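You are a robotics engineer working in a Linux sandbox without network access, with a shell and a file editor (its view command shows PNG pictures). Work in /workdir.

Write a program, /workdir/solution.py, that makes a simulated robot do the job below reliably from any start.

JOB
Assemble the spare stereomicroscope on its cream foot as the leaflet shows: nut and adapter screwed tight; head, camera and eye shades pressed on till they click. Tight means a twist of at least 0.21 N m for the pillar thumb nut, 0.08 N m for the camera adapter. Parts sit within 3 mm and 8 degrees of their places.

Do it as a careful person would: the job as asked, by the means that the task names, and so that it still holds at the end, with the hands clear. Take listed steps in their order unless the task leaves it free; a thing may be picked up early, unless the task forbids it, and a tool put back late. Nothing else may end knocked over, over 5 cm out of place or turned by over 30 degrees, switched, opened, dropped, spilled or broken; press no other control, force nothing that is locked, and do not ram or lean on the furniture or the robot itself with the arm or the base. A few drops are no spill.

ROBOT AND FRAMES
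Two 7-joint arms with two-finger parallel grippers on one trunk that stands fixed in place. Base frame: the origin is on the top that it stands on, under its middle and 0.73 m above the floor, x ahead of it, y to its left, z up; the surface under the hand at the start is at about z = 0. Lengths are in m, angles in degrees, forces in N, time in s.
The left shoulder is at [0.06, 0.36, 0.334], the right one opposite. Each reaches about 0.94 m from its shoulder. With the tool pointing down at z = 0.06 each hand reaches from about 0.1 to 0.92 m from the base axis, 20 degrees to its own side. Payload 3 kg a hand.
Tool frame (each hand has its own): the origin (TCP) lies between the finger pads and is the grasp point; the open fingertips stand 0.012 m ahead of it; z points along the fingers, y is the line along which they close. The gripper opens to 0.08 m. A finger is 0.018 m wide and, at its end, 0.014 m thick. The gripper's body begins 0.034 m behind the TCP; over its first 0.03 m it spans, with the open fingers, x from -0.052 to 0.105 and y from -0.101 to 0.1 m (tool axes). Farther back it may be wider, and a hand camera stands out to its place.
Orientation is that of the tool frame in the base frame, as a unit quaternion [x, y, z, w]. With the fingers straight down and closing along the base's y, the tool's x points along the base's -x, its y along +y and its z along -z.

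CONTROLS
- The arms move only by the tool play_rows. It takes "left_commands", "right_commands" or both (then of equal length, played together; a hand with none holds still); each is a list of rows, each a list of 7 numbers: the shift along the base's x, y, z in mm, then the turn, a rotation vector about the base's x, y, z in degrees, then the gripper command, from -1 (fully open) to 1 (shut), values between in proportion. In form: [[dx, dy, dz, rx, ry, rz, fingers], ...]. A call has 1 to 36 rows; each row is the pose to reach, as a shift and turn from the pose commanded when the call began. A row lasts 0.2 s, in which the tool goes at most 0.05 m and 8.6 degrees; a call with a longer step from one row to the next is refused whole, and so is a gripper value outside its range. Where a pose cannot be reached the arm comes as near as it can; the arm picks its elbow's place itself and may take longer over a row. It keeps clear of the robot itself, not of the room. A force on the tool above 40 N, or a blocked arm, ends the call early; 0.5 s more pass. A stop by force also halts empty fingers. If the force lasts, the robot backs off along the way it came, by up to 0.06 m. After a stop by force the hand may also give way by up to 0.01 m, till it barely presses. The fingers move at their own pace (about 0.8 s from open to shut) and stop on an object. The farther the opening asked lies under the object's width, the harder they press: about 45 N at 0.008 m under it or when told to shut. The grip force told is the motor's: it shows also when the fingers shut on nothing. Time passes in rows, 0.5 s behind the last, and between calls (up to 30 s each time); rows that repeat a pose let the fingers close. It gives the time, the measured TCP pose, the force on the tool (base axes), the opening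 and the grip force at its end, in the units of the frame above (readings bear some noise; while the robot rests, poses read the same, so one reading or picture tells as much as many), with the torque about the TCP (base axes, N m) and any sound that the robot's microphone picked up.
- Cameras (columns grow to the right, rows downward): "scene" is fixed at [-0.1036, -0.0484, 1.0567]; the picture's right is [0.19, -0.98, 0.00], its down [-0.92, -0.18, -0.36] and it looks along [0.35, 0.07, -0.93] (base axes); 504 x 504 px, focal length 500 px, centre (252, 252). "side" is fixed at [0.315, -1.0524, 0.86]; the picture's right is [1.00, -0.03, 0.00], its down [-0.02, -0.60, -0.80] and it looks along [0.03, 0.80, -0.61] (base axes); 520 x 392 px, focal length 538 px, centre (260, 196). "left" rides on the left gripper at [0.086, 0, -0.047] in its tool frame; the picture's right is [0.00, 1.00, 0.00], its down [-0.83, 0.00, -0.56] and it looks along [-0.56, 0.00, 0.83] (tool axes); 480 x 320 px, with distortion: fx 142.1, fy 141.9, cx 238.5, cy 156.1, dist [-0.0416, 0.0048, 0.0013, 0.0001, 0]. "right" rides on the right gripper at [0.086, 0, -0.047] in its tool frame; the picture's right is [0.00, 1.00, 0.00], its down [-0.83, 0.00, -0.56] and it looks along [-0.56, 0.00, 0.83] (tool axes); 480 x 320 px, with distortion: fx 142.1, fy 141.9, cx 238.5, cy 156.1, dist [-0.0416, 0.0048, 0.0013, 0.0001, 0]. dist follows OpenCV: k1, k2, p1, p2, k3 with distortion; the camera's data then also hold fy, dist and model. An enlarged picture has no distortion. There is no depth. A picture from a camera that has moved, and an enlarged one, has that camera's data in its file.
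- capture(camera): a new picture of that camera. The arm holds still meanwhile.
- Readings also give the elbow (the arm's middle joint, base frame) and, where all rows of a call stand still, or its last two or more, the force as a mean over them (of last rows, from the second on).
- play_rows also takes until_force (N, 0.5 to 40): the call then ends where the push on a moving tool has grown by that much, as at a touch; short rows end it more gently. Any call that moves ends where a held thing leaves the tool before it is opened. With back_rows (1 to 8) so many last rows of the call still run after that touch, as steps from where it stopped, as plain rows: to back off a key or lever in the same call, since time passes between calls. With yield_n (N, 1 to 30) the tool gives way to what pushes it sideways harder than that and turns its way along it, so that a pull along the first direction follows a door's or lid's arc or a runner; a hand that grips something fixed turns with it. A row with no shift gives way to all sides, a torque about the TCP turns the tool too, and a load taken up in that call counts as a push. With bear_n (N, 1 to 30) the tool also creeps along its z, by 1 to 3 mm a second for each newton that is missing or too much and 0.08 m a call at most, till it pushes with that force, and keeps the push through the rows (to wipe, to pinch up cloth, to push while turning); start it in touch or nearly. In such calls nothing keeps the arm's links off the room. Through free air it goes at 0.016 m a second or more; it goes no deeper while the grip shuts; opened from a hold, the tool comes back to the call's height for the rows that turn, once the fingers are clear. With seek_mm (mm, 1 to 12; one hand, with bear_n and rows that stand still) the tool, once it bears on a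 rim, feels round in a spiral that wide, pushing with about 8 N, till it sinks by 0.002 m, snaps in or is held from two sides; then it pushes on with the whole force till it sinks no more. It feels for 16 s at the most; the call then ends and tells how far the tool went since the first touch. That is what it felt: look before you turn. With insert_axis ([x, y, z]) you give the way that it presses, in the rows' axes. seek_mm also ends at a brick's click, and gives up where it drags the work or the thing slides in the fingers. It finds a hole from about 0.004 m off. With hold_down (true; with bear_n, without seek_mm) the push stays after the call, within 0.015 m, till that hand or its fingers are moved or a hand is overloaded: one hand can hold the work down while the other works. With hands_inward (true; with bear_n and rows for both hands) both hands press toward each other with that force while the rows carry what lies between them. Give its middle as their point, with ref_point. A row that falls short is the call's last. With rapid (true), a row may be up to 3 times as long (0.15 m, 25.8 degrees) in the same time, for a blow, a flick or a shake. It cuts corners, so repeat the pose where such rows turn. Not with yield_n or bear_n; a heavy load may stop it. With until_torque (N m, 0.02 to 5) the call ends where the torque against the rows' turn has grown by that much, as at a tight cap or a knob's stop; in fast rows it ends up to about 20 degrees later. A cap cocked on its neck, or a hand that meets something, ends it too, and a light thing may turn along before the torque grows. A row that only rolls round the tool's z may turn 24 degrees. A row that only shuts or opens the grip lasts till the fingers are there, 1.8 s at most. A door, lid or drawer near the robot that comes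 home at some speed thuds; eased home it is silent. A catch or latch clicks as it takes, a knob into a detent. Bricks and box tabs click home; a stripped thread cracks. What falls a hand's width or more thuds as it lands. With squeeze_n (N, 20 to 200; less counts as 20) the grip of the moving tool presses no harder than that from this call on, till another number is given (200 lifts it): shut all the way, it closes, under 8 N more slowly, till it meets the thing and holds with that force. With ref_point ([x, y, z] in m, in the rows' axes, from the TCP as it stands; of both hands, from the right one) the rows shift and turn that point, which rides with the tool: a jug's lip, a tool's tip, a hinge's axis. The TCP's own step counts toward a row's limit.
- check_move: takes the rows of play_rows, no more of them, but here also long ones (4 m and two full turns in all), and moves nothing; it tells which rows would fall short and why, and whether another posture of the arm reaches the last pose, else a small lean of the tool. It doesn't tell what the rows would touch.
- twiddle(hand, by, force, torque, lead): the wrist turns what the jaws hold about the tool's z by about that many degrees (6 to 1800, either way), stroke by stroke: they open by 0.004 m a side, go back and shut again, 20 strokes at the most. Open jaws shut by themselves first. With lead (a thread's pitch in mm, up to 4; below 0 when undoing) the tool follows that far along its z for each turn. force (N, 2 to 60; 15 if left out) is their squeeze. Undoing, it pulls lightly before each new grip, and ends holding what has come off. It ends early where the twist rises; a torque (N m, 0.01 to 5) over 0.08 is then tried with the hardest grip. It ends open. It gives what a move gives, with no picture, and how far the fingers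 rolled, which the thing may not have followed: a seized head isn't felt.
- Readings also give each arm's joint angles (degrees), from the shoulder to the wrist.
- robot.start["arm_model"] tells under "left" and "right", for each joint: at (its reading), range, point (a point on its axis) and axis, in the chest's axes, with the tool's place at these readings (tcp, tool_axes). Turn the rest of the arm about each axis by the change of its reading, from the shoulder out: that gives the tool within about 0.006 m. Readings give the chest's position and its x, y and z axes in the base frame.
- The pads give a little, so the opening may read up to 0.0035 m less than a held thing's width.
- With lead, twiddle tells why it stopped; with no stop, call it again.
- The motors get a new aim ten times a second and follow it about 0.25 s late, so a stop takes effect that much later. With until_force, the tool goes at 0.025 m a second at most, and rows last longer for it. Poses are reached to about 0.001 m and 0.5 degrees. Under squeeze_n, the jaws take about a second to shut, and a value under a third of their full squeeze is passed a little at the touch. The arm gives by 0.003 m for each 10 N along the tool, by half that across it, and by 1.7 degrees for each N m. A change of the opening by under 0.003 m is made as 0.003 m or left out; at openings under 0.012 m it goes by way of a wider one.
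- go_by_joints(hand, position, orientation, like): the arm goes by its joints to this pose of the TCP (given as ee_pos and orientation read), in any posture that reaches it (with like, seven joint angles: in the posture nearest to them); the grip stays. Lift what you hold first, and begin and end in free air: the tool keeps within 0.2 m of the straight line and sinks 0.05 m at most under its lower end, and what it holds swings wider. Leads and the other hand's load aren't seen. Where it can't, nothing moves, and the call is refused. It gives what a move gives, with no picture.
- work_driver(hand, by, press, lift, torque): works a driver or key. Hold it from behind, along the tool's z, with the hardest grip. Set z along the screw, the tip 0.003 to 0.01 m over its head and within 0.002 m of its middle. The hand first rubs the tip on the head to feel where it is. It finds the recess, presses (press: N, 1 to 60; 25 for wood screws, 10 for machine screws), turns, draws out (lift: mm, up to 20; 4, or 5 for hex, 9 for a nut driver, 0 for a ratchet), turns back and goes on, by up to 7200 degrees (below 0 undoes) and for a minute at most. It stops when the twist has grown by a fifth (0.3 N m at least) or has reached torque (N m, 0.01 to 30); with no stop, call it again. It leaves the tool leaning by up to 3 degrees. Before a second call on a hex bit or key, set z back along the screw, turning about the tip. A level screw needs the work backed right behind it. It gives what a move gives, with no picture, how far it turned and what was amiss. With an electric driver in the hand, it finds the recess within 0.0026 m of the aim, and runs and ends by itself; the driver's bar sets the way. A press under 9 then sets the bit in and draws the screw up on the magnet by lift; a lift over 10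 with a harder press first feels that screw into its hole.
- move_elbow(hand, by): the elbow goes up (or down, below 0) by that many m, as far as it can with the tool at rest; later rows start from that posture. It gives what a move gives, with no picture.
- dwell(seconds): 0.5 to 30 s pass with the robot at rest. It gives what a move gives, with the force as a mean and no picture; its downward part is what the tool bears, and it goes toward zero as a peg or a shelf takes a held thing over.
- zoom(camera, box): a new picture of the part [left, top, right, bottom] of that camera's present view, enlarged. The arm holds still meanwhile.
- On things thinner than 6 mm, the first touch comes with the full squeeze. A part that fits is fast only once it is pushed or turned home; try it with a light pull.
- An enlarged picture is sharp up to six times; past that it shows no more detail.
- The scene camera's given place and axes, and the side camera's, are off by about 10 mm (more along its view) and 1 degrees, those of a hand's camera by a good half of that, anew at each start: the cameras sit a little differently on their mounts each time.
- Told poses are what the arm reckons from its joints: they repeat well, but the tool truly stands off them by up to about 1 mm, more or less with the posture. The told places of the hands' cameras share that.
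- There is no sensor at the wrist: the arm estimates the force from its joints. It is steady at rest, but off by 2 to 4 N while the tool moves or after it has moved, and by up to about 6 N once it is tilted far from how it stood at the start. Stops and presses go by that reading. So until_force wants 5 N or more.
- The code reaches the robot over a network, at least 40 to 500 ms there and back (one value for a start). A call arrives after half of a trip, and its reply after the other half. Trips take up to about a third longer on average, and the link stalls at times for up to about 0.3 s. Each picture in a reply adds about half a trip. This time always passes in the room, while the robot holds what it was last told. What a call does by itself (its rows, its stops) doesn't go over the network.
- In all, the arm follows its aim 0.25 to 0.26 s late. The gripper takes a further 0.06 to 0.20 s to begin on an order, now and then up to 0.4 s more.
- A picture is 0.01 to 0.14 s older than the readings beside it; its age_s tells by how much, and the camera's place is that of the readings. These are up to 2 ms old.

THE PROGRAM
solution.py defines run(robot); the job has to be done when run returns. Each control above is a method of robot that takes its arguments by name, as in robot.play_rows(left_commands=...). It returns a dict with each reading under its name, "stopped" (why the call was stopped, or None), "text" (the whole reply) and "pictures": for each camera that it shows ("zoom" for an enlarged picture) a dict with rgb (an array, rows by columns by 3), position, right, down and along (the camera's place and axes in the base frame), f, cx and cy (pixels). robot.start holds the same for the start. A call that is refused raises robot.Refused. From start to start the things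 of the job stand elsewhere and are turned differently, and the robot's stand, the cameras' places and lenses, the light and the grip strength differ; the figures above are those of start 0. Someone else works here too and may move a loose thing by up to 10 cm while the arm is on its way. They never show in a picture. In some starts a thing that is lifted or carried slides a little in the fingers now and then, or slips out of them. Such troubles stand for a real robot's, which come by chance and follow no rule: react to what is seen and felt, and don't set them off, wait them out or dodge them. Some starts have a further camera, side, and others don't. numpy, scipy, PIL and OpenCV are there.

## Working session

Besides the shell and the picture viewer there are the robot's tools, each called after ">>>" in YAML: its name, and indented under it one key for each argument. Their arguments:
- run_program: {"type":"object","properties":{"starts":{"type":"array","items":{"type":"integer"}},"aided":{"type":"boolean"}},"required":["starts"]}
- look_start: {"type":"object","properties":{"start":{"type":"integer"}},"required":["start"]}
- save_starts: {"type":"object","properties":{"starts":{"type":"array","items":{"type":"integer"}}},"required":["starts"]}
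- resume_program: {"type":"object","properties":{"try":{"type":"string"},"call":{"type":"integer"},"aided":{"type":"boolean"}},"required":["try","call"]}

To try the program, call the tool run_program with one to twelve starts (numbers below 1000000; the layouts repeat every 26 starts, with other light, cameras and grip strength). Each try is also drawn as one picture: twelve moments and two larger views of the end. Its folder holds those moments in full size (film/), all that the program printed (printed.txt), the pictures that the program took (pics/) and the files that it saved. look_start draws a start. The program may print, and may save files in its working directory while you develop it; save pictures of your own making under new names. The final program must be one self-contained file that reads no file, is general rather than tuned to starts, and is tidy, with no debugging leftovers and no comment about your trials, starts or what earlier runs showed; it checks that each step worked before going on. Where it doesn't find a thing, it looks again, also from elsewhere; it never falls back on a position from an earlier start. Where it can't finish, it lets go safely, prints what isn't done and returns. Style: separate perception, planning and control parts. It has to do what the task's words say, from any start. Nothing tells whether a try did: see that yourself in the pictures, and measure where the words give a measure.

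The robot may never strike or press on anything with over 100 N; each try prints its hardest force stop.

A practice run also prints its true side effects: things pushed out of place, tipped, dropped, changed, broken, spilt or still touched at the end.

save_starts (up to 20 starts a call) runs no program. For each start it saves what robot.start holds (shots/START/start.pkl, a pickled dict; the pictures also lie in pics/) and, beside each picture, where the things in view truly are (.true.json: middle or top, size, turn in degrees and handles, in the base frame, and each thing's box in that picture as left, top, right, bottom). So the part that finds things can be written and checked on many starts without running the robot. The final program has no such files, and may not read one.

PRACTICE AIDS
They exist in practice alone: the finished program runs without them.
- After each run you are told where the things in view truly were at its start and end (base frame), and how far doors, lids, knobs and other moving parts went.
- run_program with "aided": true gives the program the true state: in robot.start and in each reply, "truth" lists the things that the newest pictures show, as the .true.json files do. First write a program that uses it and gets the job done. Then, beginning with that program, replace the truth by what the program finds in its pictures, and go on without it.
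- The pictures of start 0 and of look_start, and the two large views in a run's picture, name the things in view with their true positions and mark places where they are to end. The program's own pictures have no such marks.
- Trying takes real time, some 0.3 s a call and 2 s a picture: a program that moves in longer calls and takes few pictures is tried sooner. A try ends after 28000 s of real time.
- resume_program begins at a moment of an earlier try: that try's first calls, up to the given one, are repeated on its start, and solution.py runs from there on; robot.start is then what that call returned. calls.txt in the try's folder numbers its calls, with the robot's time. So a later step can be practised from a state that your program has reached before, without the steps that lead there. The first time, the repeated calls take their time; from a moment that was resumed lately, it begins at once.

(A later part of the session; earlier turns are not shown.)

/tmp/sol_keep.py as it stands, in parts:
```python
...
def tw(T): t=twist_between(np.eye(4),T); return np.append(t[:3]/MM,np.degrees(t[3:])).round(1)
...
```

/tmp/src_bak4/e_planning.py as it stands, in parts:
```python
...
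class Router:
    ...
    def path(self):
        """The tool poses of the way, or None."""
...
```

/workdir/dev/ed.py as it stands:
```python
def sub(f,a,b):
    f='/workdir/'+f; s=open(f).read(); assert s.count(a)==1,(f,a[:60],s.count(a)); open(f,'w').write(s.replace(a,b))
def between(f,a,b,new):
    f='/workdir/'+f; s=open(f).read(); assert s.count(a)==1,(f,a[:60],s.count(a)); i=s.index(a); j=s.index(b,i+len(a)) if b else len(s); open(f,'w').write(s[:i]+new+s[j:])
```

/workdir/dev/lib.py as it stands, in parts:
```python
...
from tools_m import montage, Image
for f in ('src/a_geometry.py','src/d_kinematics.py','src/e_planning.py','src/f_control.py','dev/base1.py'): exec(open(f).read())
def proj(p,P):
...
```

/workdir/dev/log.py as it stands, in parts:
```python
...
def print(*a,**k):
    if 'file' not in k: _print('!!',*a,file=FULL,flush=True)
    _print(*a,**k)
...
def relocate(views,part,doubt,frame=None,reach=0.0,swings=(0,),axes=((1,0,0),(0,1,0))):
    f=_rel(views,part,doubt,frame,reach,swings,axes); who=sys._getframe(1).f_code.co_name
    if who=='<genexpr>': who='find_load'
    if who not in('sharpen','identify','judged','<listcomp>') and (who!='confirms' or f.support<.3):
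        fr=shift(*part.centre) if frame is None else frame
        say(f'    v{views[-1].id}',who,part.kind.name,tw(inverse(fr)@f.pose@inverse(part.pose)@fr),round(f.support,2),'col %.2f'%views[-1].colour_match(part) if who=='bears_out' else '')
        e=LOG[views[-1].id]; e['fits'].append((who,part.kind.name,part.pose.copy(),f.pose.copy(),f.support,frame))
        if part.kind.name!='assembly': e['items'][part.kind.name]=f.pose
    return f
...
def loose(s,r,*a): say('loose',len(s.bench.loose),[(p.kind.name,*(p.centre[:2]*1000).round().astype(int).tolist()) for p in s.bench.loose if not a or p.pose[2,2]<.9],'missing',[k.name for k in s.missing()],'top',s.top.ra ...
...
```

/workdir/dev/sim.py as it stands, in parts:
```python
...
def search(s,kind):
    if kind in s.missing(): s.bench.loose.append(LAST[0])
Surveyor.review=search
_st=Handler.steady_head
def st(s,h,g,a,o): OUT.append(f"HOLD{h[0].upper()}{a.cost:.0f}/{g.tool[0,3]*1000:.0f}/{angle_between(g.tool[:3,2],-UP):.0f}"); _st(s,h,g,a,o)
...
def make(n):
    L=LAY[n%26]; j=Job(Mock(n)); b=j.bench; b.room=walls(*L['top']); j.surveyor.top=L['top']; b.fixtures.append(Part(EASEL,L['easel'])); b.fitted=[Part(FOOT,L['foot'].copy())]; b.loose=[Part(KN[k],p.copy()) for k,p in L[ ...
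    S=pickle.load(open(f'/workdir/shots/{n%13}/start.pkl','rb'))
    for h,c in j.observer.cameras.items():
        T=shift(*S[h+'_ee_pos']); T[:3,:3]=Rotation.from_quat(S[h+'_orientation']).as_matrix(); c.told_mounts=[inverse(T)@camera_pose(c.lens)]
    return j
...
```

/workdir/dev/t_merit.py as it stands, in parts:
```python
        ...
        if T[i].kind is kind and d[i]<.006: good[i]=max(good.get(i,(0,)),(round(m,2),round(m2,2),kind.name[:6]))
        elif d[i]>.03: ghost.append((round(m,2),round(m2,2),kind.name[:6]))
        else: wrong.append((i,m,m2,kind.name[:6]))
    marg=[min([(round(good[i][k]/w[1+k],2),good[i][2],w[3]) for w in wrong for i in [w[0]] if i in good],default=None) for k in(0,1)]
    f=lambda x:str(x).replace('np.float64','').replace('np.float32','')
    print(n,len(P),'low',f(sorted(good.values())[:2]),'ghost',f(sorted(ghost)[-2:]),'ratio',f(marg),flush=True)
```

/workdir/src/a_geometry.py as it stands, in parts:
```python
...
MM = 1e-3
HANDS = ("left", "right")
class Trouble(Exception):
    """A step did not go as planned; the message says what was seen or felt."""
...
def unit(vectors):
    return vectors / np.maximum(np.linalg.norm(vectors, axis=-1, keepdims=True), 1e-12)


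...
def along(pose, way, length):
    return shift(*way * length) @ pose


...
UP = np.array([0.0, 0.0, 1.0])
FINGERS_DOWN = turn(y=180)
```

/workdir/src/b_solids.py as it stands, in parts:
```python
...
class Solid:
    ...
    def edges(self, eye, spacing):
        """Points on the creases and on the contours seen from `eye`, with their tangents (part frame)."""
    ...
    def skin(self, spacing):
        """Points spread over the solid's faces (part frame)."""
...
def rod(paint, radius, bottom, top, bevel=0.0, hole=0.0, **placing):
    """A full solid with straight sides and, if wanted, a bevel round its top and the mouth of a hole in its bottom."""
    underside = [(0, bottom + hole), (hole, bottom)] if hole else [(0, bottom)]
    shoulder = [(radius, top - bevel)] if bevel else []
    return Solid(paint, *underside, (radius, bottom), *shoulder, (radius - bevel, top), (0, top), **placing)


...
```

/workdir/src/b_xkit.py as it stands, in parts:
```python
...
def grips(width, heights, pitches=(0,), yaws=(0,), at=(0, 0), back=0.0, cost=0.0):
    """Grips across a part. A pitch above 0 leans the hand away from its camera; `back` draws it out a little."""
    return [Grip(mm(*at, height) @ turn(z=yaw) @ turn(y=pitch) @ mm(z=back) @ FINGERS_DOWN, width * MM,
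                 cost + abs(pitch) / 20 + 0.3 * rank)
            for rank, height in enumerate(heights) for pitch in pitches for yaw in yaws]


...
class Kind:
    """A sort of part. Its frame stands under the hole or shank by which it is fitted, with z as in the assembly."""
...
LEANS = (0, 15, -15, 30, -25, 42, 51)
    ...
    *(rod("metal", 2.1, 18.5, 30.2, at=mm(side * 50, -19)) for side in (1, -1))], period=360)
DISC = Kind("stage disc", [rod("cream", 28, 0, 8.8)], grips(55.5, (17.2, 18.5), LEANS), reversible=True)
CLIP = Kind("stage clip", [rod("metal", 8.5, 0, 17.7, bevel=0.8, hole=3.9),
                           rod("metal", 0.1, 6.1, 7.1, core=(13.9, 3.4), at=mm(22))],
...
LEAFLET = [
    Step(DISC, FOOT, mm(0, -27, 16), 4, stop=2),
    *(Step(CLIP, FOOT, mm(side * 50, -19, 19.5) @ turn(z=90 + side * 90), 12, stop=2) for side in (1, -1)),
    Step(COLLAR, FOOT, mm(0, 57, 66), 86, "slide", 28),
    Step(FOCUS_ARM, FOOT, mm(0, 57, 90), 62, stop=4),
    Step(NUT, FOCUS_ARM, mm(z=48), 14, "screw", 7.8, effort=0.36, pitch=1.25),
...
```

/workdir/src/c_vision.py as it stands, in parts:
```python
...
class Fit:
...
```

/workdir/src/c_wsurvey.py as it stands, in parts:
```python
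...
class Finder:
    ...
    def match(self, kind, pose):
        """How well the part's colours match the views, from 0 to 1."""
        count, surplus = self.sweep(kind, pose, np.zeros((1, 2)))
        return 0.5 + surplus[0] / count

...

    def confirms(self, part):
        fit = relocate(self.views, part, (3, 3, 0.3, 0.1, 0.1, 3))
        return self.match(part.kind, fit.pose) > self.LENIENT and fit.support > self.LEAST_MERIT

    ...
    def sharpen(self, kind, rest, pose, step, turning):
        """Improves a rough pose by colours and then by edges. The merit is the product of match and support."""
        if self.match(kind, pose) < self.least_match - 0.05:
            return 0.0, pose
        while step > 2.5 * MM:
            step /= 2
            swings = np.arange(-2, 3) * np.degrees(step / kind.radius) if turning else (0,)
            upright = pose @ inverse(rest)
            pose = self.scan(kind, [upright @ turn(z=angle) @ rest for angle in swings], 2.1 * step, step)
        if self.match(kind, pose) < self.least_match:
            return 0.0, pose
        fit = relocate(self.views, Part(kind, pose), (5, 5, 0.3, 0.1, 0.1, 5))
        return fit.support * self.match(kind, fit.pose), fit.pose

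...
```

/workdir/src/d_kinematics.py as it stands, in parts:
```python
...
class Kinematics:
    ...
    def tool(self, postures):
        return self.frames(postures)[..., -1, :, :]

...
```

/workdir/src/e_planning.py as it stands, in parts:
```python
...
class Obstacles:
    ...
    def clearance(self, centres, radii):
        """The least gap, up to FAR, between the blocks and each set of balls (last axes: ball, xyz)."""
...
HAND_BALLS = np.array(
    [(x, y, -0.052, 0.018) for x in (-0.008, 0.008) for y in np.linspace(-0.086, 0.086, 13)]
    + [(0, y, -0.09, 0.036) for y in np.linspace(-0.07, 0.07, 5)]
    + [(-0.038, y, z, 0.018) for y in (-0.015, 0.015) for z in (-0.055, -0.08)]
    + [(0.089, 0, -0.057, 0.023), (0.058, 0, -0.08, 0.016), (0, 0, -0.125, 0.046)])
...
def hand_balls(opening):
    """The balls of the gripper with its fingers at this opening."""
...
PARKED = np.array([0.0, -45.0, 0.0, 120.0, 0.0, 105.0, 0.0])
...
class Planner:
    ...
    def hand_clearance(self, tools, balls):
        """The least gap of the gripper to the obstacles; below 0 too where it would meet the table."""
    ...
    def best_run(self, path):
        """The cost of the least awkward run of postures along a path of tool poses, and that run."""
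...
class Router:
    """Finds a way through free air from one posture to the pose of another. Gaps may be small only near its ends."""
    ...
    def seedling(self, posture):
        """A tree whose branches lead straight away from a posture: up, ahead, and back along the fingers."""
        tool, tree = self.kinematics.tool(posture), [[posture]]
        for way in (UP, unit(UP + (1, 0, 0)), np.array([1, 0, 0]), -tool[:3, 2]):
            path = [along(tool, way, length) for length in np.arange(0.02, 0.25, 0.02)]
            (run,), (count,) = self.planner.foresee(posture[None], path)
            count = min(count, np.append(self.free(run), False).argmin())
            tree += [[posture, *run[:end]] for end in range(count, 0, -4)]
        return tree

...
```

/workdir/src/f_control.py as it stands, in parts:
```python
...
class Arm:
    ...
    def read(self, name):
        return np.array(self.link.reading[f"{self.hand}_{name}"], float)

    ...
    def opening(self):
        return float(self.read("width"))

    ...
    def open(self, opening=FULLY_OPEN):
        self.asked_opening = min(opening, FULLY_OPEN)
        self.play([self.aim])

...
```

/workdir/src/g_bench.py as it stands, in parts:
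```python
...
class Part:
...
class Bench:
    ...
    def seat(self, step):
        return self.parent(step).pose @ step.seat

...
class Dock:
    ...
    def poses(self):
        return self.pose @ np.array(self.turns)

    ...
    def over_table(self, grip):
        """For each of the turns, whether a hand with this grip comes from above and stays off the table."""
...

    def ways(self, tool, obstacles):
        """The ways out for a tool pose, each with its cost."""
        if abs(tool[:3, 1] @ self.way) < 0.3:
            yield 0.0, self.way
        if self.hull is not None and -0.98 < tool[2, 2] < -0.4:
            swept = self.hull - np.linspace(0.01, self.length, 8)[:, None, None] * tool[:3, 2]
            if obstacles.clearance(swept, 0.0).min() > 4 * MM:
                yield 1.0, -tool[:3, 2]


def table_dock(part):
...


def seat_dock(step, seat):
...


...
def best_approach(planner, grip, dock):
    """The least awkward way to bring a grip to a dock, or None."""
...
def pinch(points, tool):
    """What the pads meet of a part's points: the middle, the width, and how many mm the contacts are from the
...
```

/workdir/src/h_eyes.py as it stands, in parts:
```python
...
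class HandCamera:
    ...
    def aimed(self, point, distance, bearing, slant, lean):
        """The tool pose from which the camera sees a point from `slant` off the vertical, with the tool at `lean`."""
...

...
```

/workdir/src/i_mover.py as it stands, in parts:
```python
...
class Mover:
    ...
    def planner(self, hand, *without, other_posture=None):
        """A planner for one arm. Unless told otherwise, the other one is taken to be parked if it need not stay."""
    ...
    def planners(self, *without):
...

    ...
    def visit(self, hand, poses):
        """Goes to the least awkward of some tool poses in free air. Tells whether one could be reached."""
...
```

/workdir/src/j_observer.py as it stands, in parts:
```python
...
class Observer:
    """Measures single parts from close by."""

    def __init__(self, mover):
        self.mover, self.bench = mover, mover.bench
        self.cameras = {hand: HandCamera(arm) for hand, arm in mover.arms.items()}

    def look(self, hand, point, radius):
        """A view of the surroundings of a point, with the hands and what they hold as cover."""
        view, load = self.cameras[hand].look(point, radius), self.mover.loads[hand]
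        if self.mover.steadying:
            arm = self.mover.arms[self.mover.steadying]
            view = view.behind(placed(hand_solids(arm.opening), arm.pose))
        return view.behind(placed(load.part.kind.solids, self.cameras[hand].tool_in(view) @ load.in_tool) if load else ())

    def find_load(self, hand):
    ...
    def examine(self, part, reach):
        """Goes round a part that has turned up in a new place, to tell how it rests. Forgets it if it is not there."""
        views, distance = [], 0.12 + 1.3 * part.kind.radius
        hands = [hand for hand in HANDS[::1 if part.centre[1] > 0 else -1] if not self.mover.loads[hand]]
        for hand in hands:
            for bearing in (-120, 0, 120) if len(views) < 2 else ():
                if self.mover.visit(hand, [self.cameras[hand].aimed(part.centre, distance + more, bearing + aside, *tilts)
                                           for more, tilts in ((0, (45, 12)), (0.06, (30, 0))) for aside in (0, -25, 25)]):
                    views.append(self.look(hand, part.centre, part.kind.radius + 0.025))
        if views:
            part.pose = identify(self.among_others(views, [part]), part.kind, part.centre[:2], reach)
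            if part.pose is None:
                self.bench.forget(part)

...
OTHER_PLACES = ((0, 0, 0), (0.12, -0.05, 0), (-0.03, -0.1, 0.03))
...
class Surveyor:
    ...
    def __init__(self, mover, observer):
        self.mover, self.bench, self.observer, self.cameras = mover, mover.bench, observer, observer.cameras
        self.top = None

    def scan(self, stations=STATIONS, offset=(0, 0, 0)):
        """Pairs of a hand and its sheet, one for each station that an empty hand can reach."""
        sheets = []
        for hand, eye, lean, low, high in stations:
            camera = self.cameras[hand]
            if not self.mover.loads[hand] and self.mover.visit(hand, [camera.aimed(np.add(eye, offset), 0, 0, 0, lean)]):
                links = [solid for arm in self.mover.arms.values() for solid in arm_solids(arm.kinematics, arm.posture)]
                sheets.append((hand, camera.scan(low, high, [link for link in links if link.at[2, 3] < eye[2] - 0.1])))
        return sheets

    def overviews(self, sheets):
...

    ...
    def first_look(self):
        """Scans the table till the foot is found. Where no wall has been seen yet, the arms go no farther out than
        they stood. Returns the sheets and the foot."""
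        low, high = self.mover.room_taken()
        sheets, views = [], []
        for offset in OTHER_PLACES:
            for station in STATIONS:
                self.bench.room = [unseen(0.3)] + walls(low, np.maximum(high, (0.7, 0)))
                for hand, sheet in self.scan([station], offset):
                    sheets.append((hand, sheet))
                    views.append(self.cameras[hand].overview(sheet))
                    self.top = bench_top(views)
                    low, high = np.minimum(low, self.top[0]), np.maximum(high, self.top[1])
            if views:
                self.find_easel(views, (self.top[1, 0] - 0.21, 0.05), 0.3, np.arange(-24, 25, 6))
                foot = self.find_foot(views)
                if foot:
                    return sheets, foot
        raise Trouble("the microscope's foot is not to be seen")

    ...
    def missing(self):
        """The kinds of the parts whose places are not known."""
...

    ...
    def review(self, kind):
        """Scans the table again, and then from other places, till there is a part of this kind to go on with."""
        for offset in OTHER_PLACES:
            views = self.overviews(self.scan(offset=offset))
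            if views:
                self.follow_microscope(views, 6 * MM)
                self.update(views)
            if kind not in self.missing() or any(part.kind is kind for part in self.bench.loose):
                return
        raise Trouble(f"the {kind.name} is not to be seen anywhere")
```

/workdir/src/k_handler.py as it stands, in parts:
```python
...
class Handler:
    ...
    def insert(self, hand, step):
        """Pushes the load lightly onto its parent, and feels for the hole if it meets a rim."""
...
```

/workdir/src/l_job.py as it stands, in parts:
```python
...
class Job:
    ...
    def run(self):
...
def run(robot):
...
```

```bash
cd /workdir && python3 - <<'E'
import sys; sys.path.insert(0,'dev')
from ed import *
between('src/c_wsurvey.py','    def confirms(self, part):','    def scan(self','''    def fit(self, part, doubt):
        """Fits a part to the edges. The views agree only to a few mm, so each may shift it a little for its support."""
        pose = relocate(self.views, part, (doubt, doubt, 0.3, 0.1, 0.1, doubt)).pose
        fits = [relocate([view], Part(part.kind, pose), (2, 2, 0.3, 0.1, 0.1, 1)) for view in self.views]
        return Fit(pose, sum(fit.count * fit.support for fit in fits) / max(sum(fit.count for fit in fits), 1))

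    def confirms(self, part):
        fit = self.fit(part, 3)
        return self.match(part.kind, fit.pose) > self.LENIENT and fit.support > self.LEAST_MERIT

''')
sub('src/c_wsurvey.py','fit = relocate(self.views, Part(kind, pose), (5, 5, 0.3, 0.1, 0.1, 5))','fit = self.fit(Part(kind, pose), 5)')
sub('src/j_observer.py','''                if self.mover.visit(hand, [self.cameras[hand].aimed(part.centre, distance + more, bearing + aside, *tilts)
                                           for more, tilts in ((0, (45, 12)), (0.06, (30, 0))) for aside in (0, -25, 25)]):
''','''                if any(self.mover.visit(hand, [self.cameras[hand].aimed(part.centre, distance + more, bearing + aside, *tilts)
                                               for more, *tilts in stations for aside in (0, -25, 25)])
                       for stations in (self.CLOSE_BY, self.FARTHER_OFF)):
''')
sub('src/j_observer.py','''    """Measures single parts from close by."""

''','''    """Measures single parts from close by."""

    # From where a part is examined: how much farther off than its size asks for, the slant and the tool's lean.
    CLOSE_BY = ((0, 45, 12), (0.06, 30, 0))
    FARTHER_OFF = ((0.12, 45, 12), (0.16, 25, 0))

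''')
sub('src/j_observer.py','''        self.top = None

    def scan''','''        self.top, self.places = None, itertools.cycle(OTHER_PLACES)

    def scan''')
sub('src/j_observer.py','''        for offset in OTHER_PLACES:
            views = self.overviews(self.scan(offset=offset))''','''        for offset in itertools.islice(self.places, len(OTHER_PLACES)):
            views = self.overviews(self.scan(offset=offset))''')
sub('src/j_observer.py','"""Scans the table again, and then from other places, till there is a part of this kind to go on with."""','"""Scans the table again, each time from other places, till there is a part of this kind to go on with."""')
sub('dev/log.py',"not in('sharpen','identify','judged','<listcomp>')","not in('sharpen','identify','judged','<listcomp>','fit')")
E
sed -i 's/ghost.append((round(m,2),round(m2,2),kind.name\[:6\]))/ghost.append((round(m,2),kind.name,*(q.centre[:2]*1000).round().tolist()))/' dev/t_merit.py
export OMP_NUM_THREADS=1 OPENBLAS_NUM_THREADS=1; python3 dev/t_merit.py 14 10 9| cut -c1-260
```

```text
14 17 low [((0.26), (0.26), 'eyepie'), ((0.41), (0.41), 'camera')] ghost [((0.35), 'camera adapter', 5.0, 574.0), ((0.35), 'camera adapter', 5.0, 574.0)] ratio [((1.59), 'focus ', 'camera'), ((1.59), 'focus ', 'camera')]
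10 18 low [((0.39), (0.39), 'eyepie'), ((0.46), (0.46), 'camera')] ghost [((0.29), 'camera adapter', 536.0, -286.0), ((0.29), 'stage clip', 526.0, -231.0)] ratio [((1.3), 'camera', 'stage '), ((1.3), 'camera', 'stage ')]
9 18 low [((0.32), (0.32), 'eyepie'), ((0.34), (0.34), 'stage ')] ghost [((0.21), 'pillar thumb nut', 290.0, -275.0), ((0.26), 'eyepiece', 291.0, -275.0)] ratio [((1.39), 'eyepie', 'pillar'), ((1.39), 'eyepie', 'pillar')]
```

```bash
cd /workdir && python3 - <<'E'
import sys; sys.path.insert(0,'dev')
from ed import *
sub('src/b_xkit.py','''DISC = Kind("stage disc", [rod("cream", 28, 0, 8.8)], grips(55.5, (17.2, 18.5), LEANS), reversible=True)''',
'''DISC = Kind("stage disc", [rod("cream", 28, 0, 8.8)],
            grips(55.5, (17.2, 18.5), LEANS) + grips(55.5, (17.2, 18.5), (51,), at=(6, 0), cost=1), reversible=True)''')
E
export OMP_NUM_THREADS=1 OPENBLAS_NUM_THREADS=1; V=1 timeout 550 python3 dev/sim.py 14 2>&1 | cut -c1-200 | tail -30
```

```text
stage disc: no hand can bring the stage disc to its seat
Traceback (most recent call last):
  File "/workdir/dev/sim.py", line 73, in <module>
    try: j.do(step)
         ~~~~^^^^^^
  File "<string>", line 227, in do
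  File "<string>", line 170, in attempt
  File "<string>", line 160, in place
  File "<string>", line 116, in fetch
  File "<string>", line 116, in <genexpr>
AttributeError: 'NoneType' object has no attribute 'kind'
```

```bash
cd /workdir && cat dev/why.py; export OMP_NUM_THREADS=1 OPENBLAS_NUM_THREADS=1; cat > t_x.py <<'E'
import sys; sys.argv=sys.argv[:1]
exec(open('/workdir/dev/sim.py').read())
j=make(14); part=next(p for p in j.bench.loose if p.kind is DISC); print(part.centre)
d=table_dock(part); pl=j.mover.planners(part)
for g in DISC.grips:
    balls=hand_balls(d.opening(g)); tools=d.poses@g.tool; ot=d.over_table(g)
    for h in HANDS:
        c=pl[h].hand_clearance(tools,balls); i=np.argmax(c)
        a=best_approach(pl[h],g,d)
        if c[i]>0: print(tw(g.tool@FINGERS_DOWN),h,ot.sum(),(c>0).sum(),i*15,round(c[i]*1000,1),a and round(a.cost,1))
E
python3 t_x.py
```

```text
__name__='x'; exec(open('/workdir/dev/sim.py').read())
def why(planner,grip,dock,C):
    balls=hand_balls(min(grip.width+dock.gape,FULLY_OPEN)); body,fingers=balls[:len(HAND_BALLS)],balls[len(HAND_BALLS):]
    for choice in dock.turns:
        tool=dock.pose@choice@grip.tool
        if tool[2,2]>.3: continue
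        for c,way in dock.ways(tool,planner.obstacles):
            path=[along(tool,way,l) for l in np.linspace(dock.length,dock.depth,7)]
            if planner.hand_clearance(path[-1],fingers)<.0002 or planner.hand_clearance(path[:-1]+[along(path[-1],way,.005)],fingers).min()<.0015: C['finger']+=1; continue
            if planner.hand_clearance(path,body).min()<.003: C['body']+=1; continue
            Q=planner.kinematics.postures(path[0])
            if not len(Q): C['noIK']+=1; continue
            cost,run=planner.best_run(path)
            if cost<np.inf: C['OK']+=1; continue
            runs,counts=planner.foresee(Q,path); ok=counts==7
            C['follow' if not ok.any() else 'odd' if np.isfinite(planner.strain(runs[ok])).any() else 'slack' if planner.kinematics.slack(runs[ok]).min(1).max()<2.5 else 'arm']+=1
for a in sys.argv[1:]:
    n,i=map(int,a.split(':')); step=LEAFLET[i]; j=make(n); b=j.bench
    for st_ in LEAFLET[:i]:
        if st_.kind is not step.kind: b.loose.remove(next(p for p in b.loose if p.kind is st_.kind))
        b.fitted.append(Part(st_.kind,b.seat(st_)))
    for part in [p for p in b.loose if p.kind is step.kind]:
        r=[]
        for h,pl in j.mover.planners(part).items():
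            C=Counter()
            for g in step.kind.grips: why(pl,g,table_dock(part),C)
            r.append((h[0],dict(C)))
        if not any('OK' in c for _,c in r):
            near=sorted((round(np.linalg.norm((p.centre-part.centre)[:2])*1000),p.kind.name) for p in b.parts(part) if p.kind is not STAND)[:3]
            print(n,step.kind.name,(part.centre[:2]*1000).round(),round(heading(part.pose)),r,near)
        else: print(n,step.kind.name,(part.centre[:2]*1000).round(),'pickable',[h for h,c in r if 'OK' in c])
[0.03 0.48 0.  ]
[ 6.   0.  17.2  0.  51.   0. ] left 24 3 75 2.5 None
[ 6.   0.  17.2  0.  51.   0. ] right 24 3 75 2.5 None
[ 6.   0.  18.5  0.  51.   0. ] left 24 3 75 2.5 None
[ 6.   0.  18.5  0.  51.   0. ] right 24 3 75 2.5 None
```

```bash
cd /workdir && export OMP_NUM_THREADS=1 OPENBLAS_NUM_THREADS=1; python3 dev/why.py 14:0; cat > t_x.py <<'E'
import sys; sys.argv=sys.argv[:1]
exec(open('/workdir/dev/sim.py').read())
j=make(14); part=next(p for p in j.bench.loose if p.kind is DISC); print(part.centre*1000)
d=table_dock(part); pl=j.mover.planner('left',part)
for pitch,h,ax in itertools.product((51,55,60,65),(17.2,19,21),(0,6,12)):
    g=grips(55.5,(h,),(pitch,),at=(ax,0))[0]; balls=hand_balls(d.opening(g)); body,fing=balls[:len(HAND_BALLS)],balls[len(HAND_BALLS):]
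    ot=d.over_table(g); out=[]
    if not ot.any(): continue
    for k,tool in enumerate(d.poses@g.tool):
        b,f=pl.hand_clearance(tool,body),pl.hand_clearance(tool,fing)
        if min(b,f)>0:
            ws=[(c,round(pl.hand_clearance([along(tool,w,l) for l in np.linspace(.1,0,7)],body).min()*1000,1),round(pl.best_run([along(tool,w,l) for l in np.linspace(.1,0,7)])[0],1)) for c,w in d.ways(tool,pl.obstacles)]
            out.append((k*15,round(b*1000,1),round(f*1000,1),ws))
    print(pitch,h,ax,str(out).replace('np.float64','').replace('(','').replace(')','')[:230])
E
python3 t_x.py
```

```text
14 stage disc [ 34. 479.] 0 [('l', {'finger': 360, 'body': 24}), ('r', {'finger': 360, 'body': 24})] [(113, 'stage clip'), (219, 'stage clip'), (242, 'pillar thumb nut')]
[ 34.  479.    4.4]
51 17.2 0 []
51 17.2 6 [75, 2.5, 5.7, [0.0, 2.5, 4.9], 90, 2.3, 12.2, [0.0, 2.3, 4.5], 105, 2.5, 4.7, [0.0, 2.5, 4.4]]
51 17.2 12 [60, 8.2, 1.9, [0.0, 8.2, 5.0], 75, 8.3, 9.7, [0.0, 8.3, 3.8], 90, 8.3, 16.3, [0.0, 8.3, 3.4], 105, 8.3, 10.5, [0.0, 8.3, 3.3]]
51 19 0 []
51 19 6 [75, 2.5, 4.8, [0.0, 2.5, 4.9], 90, 2.3, 10.9, [0.0, 2.3, 4.5], 105, 2.5, 4.7, [0.0, 2.5, 4.4]]
51 19 12 [60, 8.2, 0.2, [0.0, 8.2, 5.1], 75, 8.3, 8.0, [0.0, 8.3, 3.8], 90, 8.3, 15.1, [0.0, 8.3, 3.4], 105, 8.3, 10.5, [0.0, 8.3, 3.3]]
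51 21 0 []
51 21 6 [75, 2.5, 4.1, [0.0, 2.5, 5.0], 90, 2.3, 9.5, [0.0, 2.3, 4.5], 105, 2.5, 4.7, [0.0, 2.5, 4.4]]
51 21 12 [75, 8.3, 6.3, [0.0, 8.3, 3.8], 90, 8.3, 13.8, [0.0, 8.3, 3.4], 105, 8.3, 10.5, [0.0, 8.3, 3.3]]
55 19 0 [75, 3.8, 0.5, [0.0, 3.8, 4.1], 90, 3.6, 7.0, [0.0, 3.6, 3.8, 1.0, 3.6, inf]]
55 19 6 [75, 9.6, 5.2, [0.0, 9.6, 3.2], 90, 9.6, 10.4, [0.0, 9.6, 2.8, 1.0, 9.6, inf], 105, 7.7, 4.7, [0.0, 7.7, 2.7]]
55 19 12 [60, 14.6, 0.4, [0.0, 14.6, 3.1], 75, 15.4, 7.4, [0.0, 15.4, 2.4], 90, 15.6, 14.5, [0.0, 15.6, 2.1, 1.0, 15.6, inf], 105, 12.4, 10.5, [0.0, 12.4, 1.9]]
55 21 0 [90, 3.6, 5.1, [0.0, 3.6, 3.8, 1.0, 3.6, inf]]
55 21 6 [75, 9.6, 4.1, [0.0, 9.6, 3.2], 90, 9.6, 8.8, [0.0, 9.6, 2.8, 1.0, 9.6, inf], 105, 8.9, 4.8, [0.0, 8.9, 2.7]]
55 21 12 [75, 15.4, 5.7, [0.0, 15.4, 2.4], 90, 15.6, 13.3, [0.0, 15.6, 2.1, 1.0, 15.6, inf], 105, 13.5, 10.5, [0.0, 13.5, 1.9]]
```

```bash
cd /workdir && export OMP_NUM_THREADS=1 OPENBLAS_NUM_THREADS=1; python3 - <<'E'
import sys; sys.path.insert(0,'dev')
from ed import *
sub('src/b_xkit.py','grips(55.5, (17.2, 18.5), (51,), at=(6, 0), cost=1)','grips(55.5, (18.2,), (54,), at=(6, 0), cost=1)')
sub('dev/sim.py',"    if kind in s.missing(): s.bench.loose.append(LAST[0])","    if kind in s.missing():\n        if not LAST[0] or LAST[0].kind is not kind: raise Trouble('gone')\n        s.bench.loose.append(LAST[0])")
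E
V=1 timeout 550 python3 dev/sim.py 14 2>&1 | cut -c1-200 | tail -30
```

```text
stage disc: no hand can bring the stage disc to its seat
stage disc: gone
stage disc: gone
  pick stage clip right [222. 367.   9.] grip [ 1.8  0.  20.4  0.  40.   0. ] cost 9.4 4.4 0.0 [68. 65.  3. 50. 34. 85. 57.] [ 32.  -2.  -8. 158.  17.  62.  11.]
  pick stage clip left [ 280. -220.    9.] grip [  0.    0.   21.   -9.8 -12.8 -74.5] cost 3.4 0.0 1.6 [ 69.  25.   1. 124.   2.  16.  -7.] [  24.   -8.   -5.  166.   12.   36. -159.]
  pick stage clip left [145. 460.   9.] grip [11.5  0.  18.5  0.  50.   0. ] cost 13.5 5.7 0.1 [-54.   9.  -4. 157.   5.  65.   1.] [53. 45.  6. 88. 37. 81. 41.]
  pick stage clip left [ 280. -220.    9.] grip [   0.    0.   21.   -0.   -0. -165.] cost 4.2 0.6 2.6 [ 52.  30.  19. 113. -15.  40. -85.] [ 40.  -5.  -4. 166.  -1.  19. -39.]
  pick stop collar left [350. 499.  12.] grip [ 0.  0. 26.  0. 51.  0.] cost 3.7 0.3 0.9 [-26.  15.  -3. 135.   6.  81.   3.] [ 62. -16.  -4. 154. -26.  89. -21.]
  pick focus arm right [351. 377.  24.] grip [  0.  -36.   33.   11.8 -11.8  89.4] cost 1.8 0.6 0.5 [ 56.  55.  17.  69.  -9.  44. -25.] [  58.   19.    6.  105.   13.   63. -121.]
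  pick pillar thumb nut right [267. 413.   9.] grip [  0.    0.   16.5   0.  -25.    0. ] cost 2.6 1.2 0.1 [ 58.  64.  23.  57.   5.  58. -85.] [ 51.  10.  20. 132.  16.  16. -33.]
  pick focus wheel left [314. 621.  10.] grip [ 0.  0. 18.  0.  0.  0.] cost 1.4 0.4 0.9 [-40.  -4.  -6. 163.  -1.  21. -45.] [-26.  24. -10. 158.  52.  92.  41.]
  pick focus wheel left [279. 539.  10.] grip [ 0.  0. 18.  0. 45.  0.] cost 3.4 0.1 1.1 [-15.   5. -13. 151. -20.  67. -13.] [  63.   12.    1.  141.  -21.   70. -193.]
  pick light ring right [151. 187.  18.] grip [ 0.  0. 37.  0. 30.  0.] cost 3.5 2.0 0.1 [ 87.  15. -11. 138. -97.   6. -67.] [58. 34. -1. 85. 21. 84. 37.]
  pick zoom objective right [290. -67.  44.] grip [ 0.  0. 77.  0.  0.  0.] cost 0.3 0.2 0.0 [ 49. -14.   3. 161.   1.  33.  51.] [ 63.  17.   0. 104.  -0.  58. -25.]
  pick zoom ring left [ 148. -154.   10.] grip [ 0.  0. 18.  0. 15.  0.] cost 1.9 0.4 0.7 [ 57.  19.  21. 131.  14.  36.  65.] [ 32. -27.   0. 155.  -8.  65. -25.]
  pick binocular head right [331.  55.  35.] grip [ 0.  0. 40.  0.  0.  0.] cost 0.9 0.9 0.0 [  55.   10.    1.  138.   -0.   32. -187.] [ 63.  17.   0. 104.  -0.  59. -25.]
  pick camera adapter left [497. -37.  14.] grip [ 0.   0.  20.5 69.3 69.3 69.3] cost 5.1 0.5 0.5 [ 43.  25.  -1. 119.   1.  36.  83.] [  63.    5.   -4.  152.    1.   23. -137.]
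  pick camera adapter left [280.   0.  14.] grip [ -2.8   0.   23.8   0.  -45.    0. ] cost 4.2 0.1 1.9 [ 67.  21.   2. 125. -26.  74. -19.] [  30.  -11.  -10.  135.   12.   98. -163.]
  pick camera left [ 96. -74.  17.] grip [ 0.  0. 26.  0. 30.  0.] cost 2.2 0.2 0.5 [ 84.   8.  -7. 143.  45.  46.  41.] [ 45. -40.   1. 156. -30.  74. -65.]
  pick eyepiece left [ 518. -189.   25.] grip [ 0.  0. 37.  0.  0.  0.] cost 0.3 0.1 0.3 [52. 42. -3. 86.  2. 52. 49.] [ 23.  -8.  -7. 128.   6.  89. 103.]
  pick eyepiece right [176.  89.  25.] grip [ 0.  0. 37.  0.  0.  0.] cost 0.3 0.3 0.1 [ 54.   7.  21. 145.  -5.  29.  79.] [ 48.  30.   0.  78.  22.  92. -43.]
  pick eye shade left [424. -16.   9.] grip [ 0.  0. 16.  0.  0.  0.] cost 0.3 0.1 0.3 [ 48.  17.  -2. 133.   1.  30.  45.] [ 23.  -8.  -7. 127.   6.  90. 103.]
  pick eye shade left [ 407. -136.    9.] grip [ 0.  0. 16.  0.  0.  0.] cost 0.6 0.1 0.5 [ 55.  27.  -0. 115.   0.  38.  55.] [  38.   -5.  -16.  124.    9.   89. -131.]
14 FAIL:stage disc stageR9r stageL3 stageL14r stageL4 stop L4 focusR2 pillaR3 focusL1 focusL3 lightR4 zoom R0 zoom L2 binocR1 camerL5r camerL4 HOLDL1/38/90 camerL2 eyepiL0 eyepiR0 eye sL0 eye sL1 rese
```

```bash
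cd /workdir && export OMP_NUM_THREADS=1 OPENBLAS_NUM_THREADS=1; cat > t_x.py <<'E'
import sys; sys.argv=sys.argv[:1]
exec(open('/workdir/dev/sim.py').read())
j=make(14); part=next(p for p in j.bench.loose if p.kind is DISC); print(part.centre*1000)
d=table_dock(part); pl=j.mover.planner('left',part); sd=seat_dock(LEAFLET[0],j.bench.seat(LEAFLET[0]))
for pitch,h,ax in itertools.product((52,53,54,55),(17.2,18.2,19),(5,7)):
    g=grips(55.5,(h,),(pitch,),at=(ax,0))[0]
    a,b=best_approach(pl,g,d),best_approach(pl,g,sd)
    print(pitch,h,ax,d.over_table(g).any(),a and round(a.cost,1),b and round(b.cost,1), pinch(np.vstack([DISC.skin[0],DISC.hull]),g.tool))
E
python3 t_x.py
```

```text
[ 34.  479.    4.4]
52 17.2 5 True None None (np.float64(0.0), np.float64(0.05597001689867647), np.float64(4.2292350165767605))
52 17.2 7 True None None (np.float64(0.0), np.float64(0.05597001689867647), np.float64(3.9602650490802467))
52 18.2 5 True None None (np.float64(0.0), np.float64(0.05597001689867647), np.float64(3.441224262970038))
52 18.2 7 True None 5.3 (np.float64(0.0), np.float64(0.05597001689867647), np.float64(3.1722542954735244))
52 19 5 True None 6.4 (np.float64(0.0), np.float64(0.05597001689867647), np.float64(2.81081566008466))
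52 19 7 True None 5.8 (np.float64(0.0), np.float64(0.05597001689867647), np.float64(2.541845692588148))
53 17.2 5 True None None (np.float64(0.0), np.float64(0.05597001689867647), np.float64(4.0984130500795475))
53 17.2 7 True None None (np.float64(0.0), np.float64(0.05597001689867647), np.float64(3.835492315709255))
53 18.2 5 True None None (np.float64(0.0), np.float64(0.05597001689867647), np.float64(3.299777540032254))
53 18.2 7 True None None (np.float64(0.0), np.float64(0.05597001689867647), np.float64(3.036856805661962))
53 19 5 True None None (np.float64(0.0), np.float64(0.05597001689867647), np.float64(2.660869131994421))
53 19 7 True None None (np.float64(0.0), np.float64(0.05597001689867647), np.float64(2.4019929013865506))
54 17.2 5 False None None (np.float64(0.0), np.float64(0.05597001689867647), np.float64(3.969084154450018))
54 17.2 7 False None None (np.float64(0.0), np.float64(0.05597001689867647), np.float64(3.7122927414086053))
54 18.2 5 True None None (np.float64(0.0), np.float64(0.05597001689867647), np.float64(3.1600671600750703))
54 18.2 7 True 4.9 None (np.float64(0.0), np.float64(0.05597001689867647), np.float64(2.9703547128626524))
54 19 5 True None None (np.float64(0.0), np.float64(0.05597001689867647), np.float64(2.6800856814730016))
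54 19 7 True 4.8 None (np.float64(0.0), np.float64(0.05597001689867647), np.float64(2.5001265110286726))
55 17.2 5 False None None (np.float64(0.0), np.float64(0.05597001689867648), np.float64(3.8412877245226187))
55 17.2 7 False None None (np.float64(0.0), np.float64(0.05597001689867648), np.float64(3.6335914595947627))
55 18.2 5 False None None (np.float64(0.0), np.float64(0.05597001689867648), np.float64(3.242228652108106))
55 18.2 7 False None None (np.float64(0.0), np.float64(0.05597001689867648), np.float64(3.0600150232437153))
55 19 5 True 5.4 None (np.float64(0.0), np.float64(0.05597001689867648), np.float64(2.7833675030272675))
55 19 7 True 4.2 None (np.float64(0.0), np.float64(0.05597001689867648), np.float64(2.6011538741628795))
```

```bash
cd /workdir && export OMP_NUM_THREADS=1 OPENBLAS_NUM_THREADS=1; python3 - <<'E'
import sys; sys.path.insert(0,'dev')
from ed import *
sub('src/e_planning.py','''        """A tree whose branches lead straight away from a posture: up, ahead, and back along the fingers."""
        tool, tree = self.kinematics.tool(posture), [[posture]]
        for way in (UP, unit(UP + (1, 0, 0)), np.array([1, 0, 0]), -tool[:3, 2]):
            path = [along(tool, way, length) for length in np.arange(0.02, 0.25, 0.02)]''','''        """A tree whose branches lead straight away from a posture: up, ahead, outward, and back along the fingers."""
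        tool, tree = self.kinematics.tool(posture), [[posture]]
        for way in np.array([UP, (1, 0, 1), (1, 0, 0), (1, -self.kinematics.side, 0), -tool[:3, 2]]):
            path = [along(tool, unit(way), length) for length in np.arange(0.02, 0.25, 0.02)]''')
E
python3 t_x.py | cut -c1-30
```

```text
[ 34.  479.    4.4]
52 17.2 5 True None None (np.f
52 17.2 7 True None None (np.f
52 18.2 5 True None None (np.f
52 18.2 7 True None 5.3 (np.fl
52 19 5 True None 6.4 (np.floa
52 19 7 True None 5.8 (np.floa
53 17.2 5 True None None (np.f
53 17.2 7 True None None (np.f
53 18.2 5 True None None (np.f
53 18.2 7 True None None (np.f
53 19 5 True None None (np.flo
53 19 7 True None None (np.flo
54 17.2 5 False None None (np.
54 17.2 7 False None None (np.
54 18.2 5 True None None (np.f
54 18.2 7 True 4.9 None (np.fl
54 19 5 True None None (np.flo
54 19 7 True 4.8 None (np.floa
55 17.2 5 False None None (np.
55 17.2 7 False None None (np.
55 18.2 5 False None None (np.
55 18.2 7 False None None (np.
55 19 5 True 5.4 None (np.floa
55 19 7 True 4.2 None (np.floa
```

```bash
cd /workdir && export OMP_NUM_THREADS=1 OPENBLAS_NUM_THREADS=1; cat > t_x.py <<'E'
import sys; sys.argv=sys.argv[:1]
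exec(open('/workdir/dev/sim.py').read())
j=make(14); part=next(p for p in j.bench.loose if p.kind is DISC); print(part.centre*1000)
d=table_dock(part); pl=j.mover.planner('left',part)
for pitch,h,ax in ((52,18.2,7),(53,19,7),(54,18.2,6)):
    g=grips(55.5,(h,),(pitch,),at=(ax,0))[0]; balls=hand_balls(d.opening(g)); body,fing=balls[:len(HAND_BALLS)],balls[len(HAND_BALLS):]
    for k,tool in enumerate(d.poses@g.tool):
        if pl.hand_clearance(tool,balls)>0:
            path=[along(tool,UP,l) for l in np.linspace(.1,0,7)]; c,run=pl.best_run(path)
            R=Router(pl,PARKED,run[0],balls); 
            print(pitch,k*15,(pl.hand_clearance(path,body)*1000).round(1),round(c,1),run[0].round(),run[-1].round(),[len(b) for b in R.seedling(run[0])],R.hand_gaps,R.arm_gaps)
E
python3 t_x.py | cut -c1-230
```

```text
[ 34.  479.    4.4]
52 75 [15.3 15.3 15.3 15.3  9.8  5.2  5.2] 4.2 [-80.  -8.  -8. 171. -12.  69.  -3.] [-80.  20.  -7. 166. -11.  46.  -2.] [1, 2, 13, 9, 5, 3, 3] [ 0.06 -0.01] [0.05 0.01]
52 90 [15.  15.  15.  15.   9.7  5.1  5.1] 3.8 [-89.  -7.  -7. 170.  -6.  69.  -1.] [-89.  20.  -6. 165.  -3.  47.  -2.] [1, 2, 2, 2, 2] [0.06 0.  ] [0.05 0.01]
52 105 [14.9 14.9 14.9 14.9  9.8  5.2  5.2] 3.7 [-98.  -7.  -6. 169.   0.  69.   1.] [-98.  20.  -4. 165.   4.  48.  -2.] [1, 3, 3] [0.06 0.01] [0.05 0.01]
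53 75 [16.9 16.9 16.9 16.9 11.8  7.   7. ] 3.8 [-80.  -7.  -7. 170. -11.  70.  -3.] [-80.  20.  -7. 165. -11.  48.  -2.] [1, 2, 13, 9, 5, 3, 2] [ 0.06 -0.01] [0.05 0.01]
53 90 [16.8 16.8 16.8 16.8 11.8  7.   7. ] 3.4 [-88.  -6.  -8. 169.  -6.  70.  -1.] [-88.  20.  -7. 164.  -3.  49.  -3.] [1, 2, 2, 2, 2] [0.06 0.  ] [0.05 0.01]
53 105 [16.8 16.8 16.8 16.8 11.8  7.   7. ] 3.3 [-97.  -6.  -7. 169.   0.  70.   1.] [-97.  20.  -5. 164.   5.  49.  -3.] [1, 3, 2] [0.06 0.01] [0.05 0.01]
54 75 [17.6 17.6 17.6 17.6 12.2  7.8  7.8] 3.6 [-81.  -6.  -7. 170. -11.  70.  -3.] [-81.  21.  -7. 165. -11.  48.  -2.] [1, 2, 13, 9, 5, 2, 2] [ 0.06 -0.01] [0.05 0.02]
54 90 [17.6 17.6 17.6 17.6 12.2  7.8  7.8] 3.2 [-87.  -5.  -9. 169.  -6.  70.  -1.] [-87.  21.  -7. 164.  -2.  49.  -3.] [1, 2, 2, 2, 2] [0.06 0.  ] [0.05 0.02]
54 105 [17.6 17.6 17.6 17.6 12.2  7.8  7.4] 3.1 [-96.  -5.  -8. 168.   0.  70.   1.] [-95.  21.  -6. 163.   6.  50.  -3.] [1, 2, 2] [0.06 0.01] [0.05 0.02]
```

```bash
cd /workdir && export OMP_NUM_THREADS=1 OPENBLAS_NUM_THREADS=1; python3 - <<'E'
import sys; sys.path.insert(0,'dev')
from ed import *
sub('src/g_bench.py','''            swept = self.hull - np.linspace(0.01, self.length, 8)[:, None, None] * tool[:3, 2]
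            if obstacles.clearance(swept, 0.0).min() > 4 * MM:
                yield 1.0, -tool[:3, 2]
''','''            for way in [-tool[:3, 2]] + ([unit(self.way - tool[:3, 2])] if tool[2, 2] > -0.8 else []):
                if obstacles.clearance(self.hull + np.linspace(0.01, self.length, 8)[:, None, None] * way, 0.0).min() > 4 * MM:
                    yield 1.0, way
''')
E
cat > t_x.py <<'E'
import sys; sys.argv=sys.argv[:1]
exec(open('/workdir/dev/sim.py').read())
j=make(14); part=next(p for p in j.bench.loose if p.kind is DISC); print(part.centre*1000)
d=table_dock(part); pl=j.mover.planner('left',part); sd=seat_dock(LEAFLET[0],j.bench.seat(LEAFLET[0]))
for pitch,h,ax in itertools.product((51,52,53,54,55),(17.2,18.2,19),(5,7)):
    g=grips(55.5,(h,),(pitch,),at=(ax,0))[0]
    a,b=best_approach(pl,g,d),best_approach(pl,g,sd)
    print((pitch,h,ax,a and round(a.cost,1),b and round(b.cost,1)),end='')
E
python3 t_x.py | sed 's/np.float64//g'
```

```text
[ 34.  479.    4.4]
(51, 17.2, 5, None, None)(51, 17.2, 7, None, (6.7))(51, 18.2, 5, None, (6.6))(51, 18.2, 7, None, None)(51, 19, 5, None, (3.5))(51, 19, 7, None, (3.5))(52, 17.2, 5, None, None)(52, 17.2, 7, None, None)(52, 18.2, 5, None, None)(52, 18.2, 7, None, (5.3))(52, 19, 5, None, (6.4))(52, 19, 7, None, (5.8))(53, 17.2, 5, None, None)(53, 17.2, 7, None, None)(53, 18.2, 5, None, None)(53, 18.2, 7, None, None)(53, 19, 5, None, None)(53, 19, 7, None, None)(54, 17.2, 5, None, None)(54, 17.2, 7, None, None)(54, 18.2, 5, None, None)(54, 18.2, 7, (4.9), None)(54, 19, 5, None, None)(54, 19, 7, (4.8), None)(55, 17.2, 5, None, None)(55, 17.2, 7, None, None)(55, 18.2, 5, None, None)(55, 18.2, 7, None, None)(55, 19, 5, (5.4), None)(55, 19, 7, (4.2), None)
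```

```bash
cd /workdir && export OMP_NUM_THREADS=1 OPENBLAS_NUM_THREADS=1; cat > t_x.py <<'E'
import sys; sys.argv=sys.argv[:1]
exec(open('/workdir/dev/sim.py').read())
j=make(14); part=next(p for p in j.bench.loose if p.kind is DISC); print(part.centre*1000)
d=table_dock(part); pl=j.mover.planner('left',part); print(pl.kinematics.low,pl.kinematics.high)
for pitch,h,ax in ((52,18.2,7),(54,18.2,6)):
    g=grips(55.5,(h,),(pitch,),at=(ax,0))[0]; balls=hand_balls(d.opening(g)); body,fing=balls[:len(HAND_BALLS)],balls[len(HAND_BALLS):]
    for k,tool in enumerate(d.poses@g.tool):
        if pl.hand_clearance(tool,balls)>0:
          for way in (UP,unit(UP-tool[:3,2]),-tool[:3,2]):
            path=[along(tool,way,l) for l in np.linspace(.1,0,7)]; c,run=pl.best_run(path); sw=pl.obstacles.clearance(d.hull+np.linspace(.01,.1,8)[:,None,None]*way,0.).min()
            R=Router(pl,PARKED,run[0],balls); 
            print(pitch,k*15,way,'swept %.1f'%(sw*1000),'fing %.1f'%(pl.hand_clearance(path,fing).min()*1000),round(c,1),run[0].round(),[len(b) for b in R.seedling(run[0])],(R.hand_gaps[1]*1000).round(),(R.arm_gaps[1]*1000).round(),bool(R.way()))
E
python3 t_x.py | cut -c1-230
```

```text
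[ 34.  479.    4.4]
[-164.  -99. -164.    6. -164.  -33. -209.] [164.  99. 164. 174. 164. 179. 119.]
52 75 [0. 0. 1.] swept -3.9 fing -3.6 4.2 [-80.  -8.  -8. 171. -12.  69.  -3.] [1, 2, 13, 9, 5, 3, 3] -6.0 13.0 True
52 75 [0.11 0.42 0.9 ] swept 0.3 fing 3.7 4.8 [-125.    0.   39.  163.   -9.   68.   -3.] [1, 6, 2, 8, 4, 6, 2] 38.0 -3.0 True
52 75 [0.2  0.76 0.62] swept 3.7 fing 6.2 inf [-82.  10.  -3. 156.  -8.  65.  -3.] [1, 6, 2, 8, 4, 6, 2] 58.0 -37.0 True
52 90 [0. 0. 1.] swept -3.9 fing 6.0 3.8 [-89.  -7.  -7. 170.  -6.  69.  -1.] [1, 2, 2, 2, 2] 4.0 13.0 True
52 90 [0.   0.44 0.9 ] swept 0.5 fing 12.0 inf [-121.    1.   26.  162.   -5.   69.   -1.] [1, 6, 2, 8, 4, 6, 2] 48.0 -12.0 True
52 90 [0.   0.79 0.62] swept 4.0 fing 12.0 inf [-96.  11.   1. 155.  -4.  66.  -1.] [1, 6, 2, 8, 4, 6, 2] 58.0 -47.0 True
52 105 [0. 0. 1.] swept -3.9 fing 5.7 3.7 [-98.  -7.  -6. 169.   0.  69.   1.] [1, 3, 3] 9.0 13.0 True
52 105 [-0.11  0.42  0.9 ] swept 0.3 fing 5.7 4.5 [-132.    2.   28.  162.    0.   69.    1.] [1, 6, 2, 8, 4, 6, 2] 52.0 -3.0 True
52 105 [-0.2   0.76  0.62] swept 3.7 fing 5.7 inf [-108.   11.    4.  155.   -0.   66.    1.] [1, 6, 2, 8, 4, 6, 2] 58.0 -37.0 True
54 75 [0. 0. 1.] swept -3.9 fing -4.6 3.6 [-81.  -6.  -7. 170. -11.  70.  -3.] [1, 2, 13, 9, 5, 2, 2] -7.0 15.0 True
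54 75 [0.12 0.44 0.89] swept 0.5 fing 2.9 inf [-88.   2.   2. 162.  -9.  70.  -3.] [1, 6, 2, 8, 4, 6, 2] 39.0 -9.0 True
54 75 [0.21 0.78 0.59] swept 3.9 fing 5.4 inf [-81.  12.  -3. 155.  -8.  67.  -3.] [1, 6, 2, 8, 4, 6, 2] 58.0 -43.0 True
54 90 [0. 0. 1.] swept -3.9 fing 5.0 3.2 [-87.  -5.  -9. 169.  -6.  70.  -1.] [1, 2, 2, 2, 2] 3.0 15.0 True
54 90 [0.   0.45 0.89] swept 0.6 fing 11.1 inf [-104.    3.    9.  160.   -5.   70.   -1.] [1, 6, 2, 8, 4, 6, 2] 48.0 -17.0 True
54 90 [0.   0.81 0.59] swept 4.2 fing 11.1 inf [-95.  13.   1. 153.  -4.  68.  -1.] [1, 6, 2, 8, 4, 6, 2] 58.0 -53.0 True
54 105 [0. 0. 1.] swept -3.9 fing 4.7 3.1 [-96.  -5.  -8. 168.   0.  70.   1.] [1, 2, 2] 8.0 15.0 True
54 105 [-0.12  0.44  0.89] swept 0.5 fing 4.7 inf [-118.    3.   13.  160.    0.   71.    1.] [1, 6, 2, 8, 4, 6, 2] 52.0 -9.0 True
54 105 [-0.21  0.78  0.59] swept 3.9 fing 4.7 inf [-108.   13.    4.  153.   -0.   68.    1.] [1, 6, 2, 8, 4, 6, 2] 58.0 -43.0 True
```

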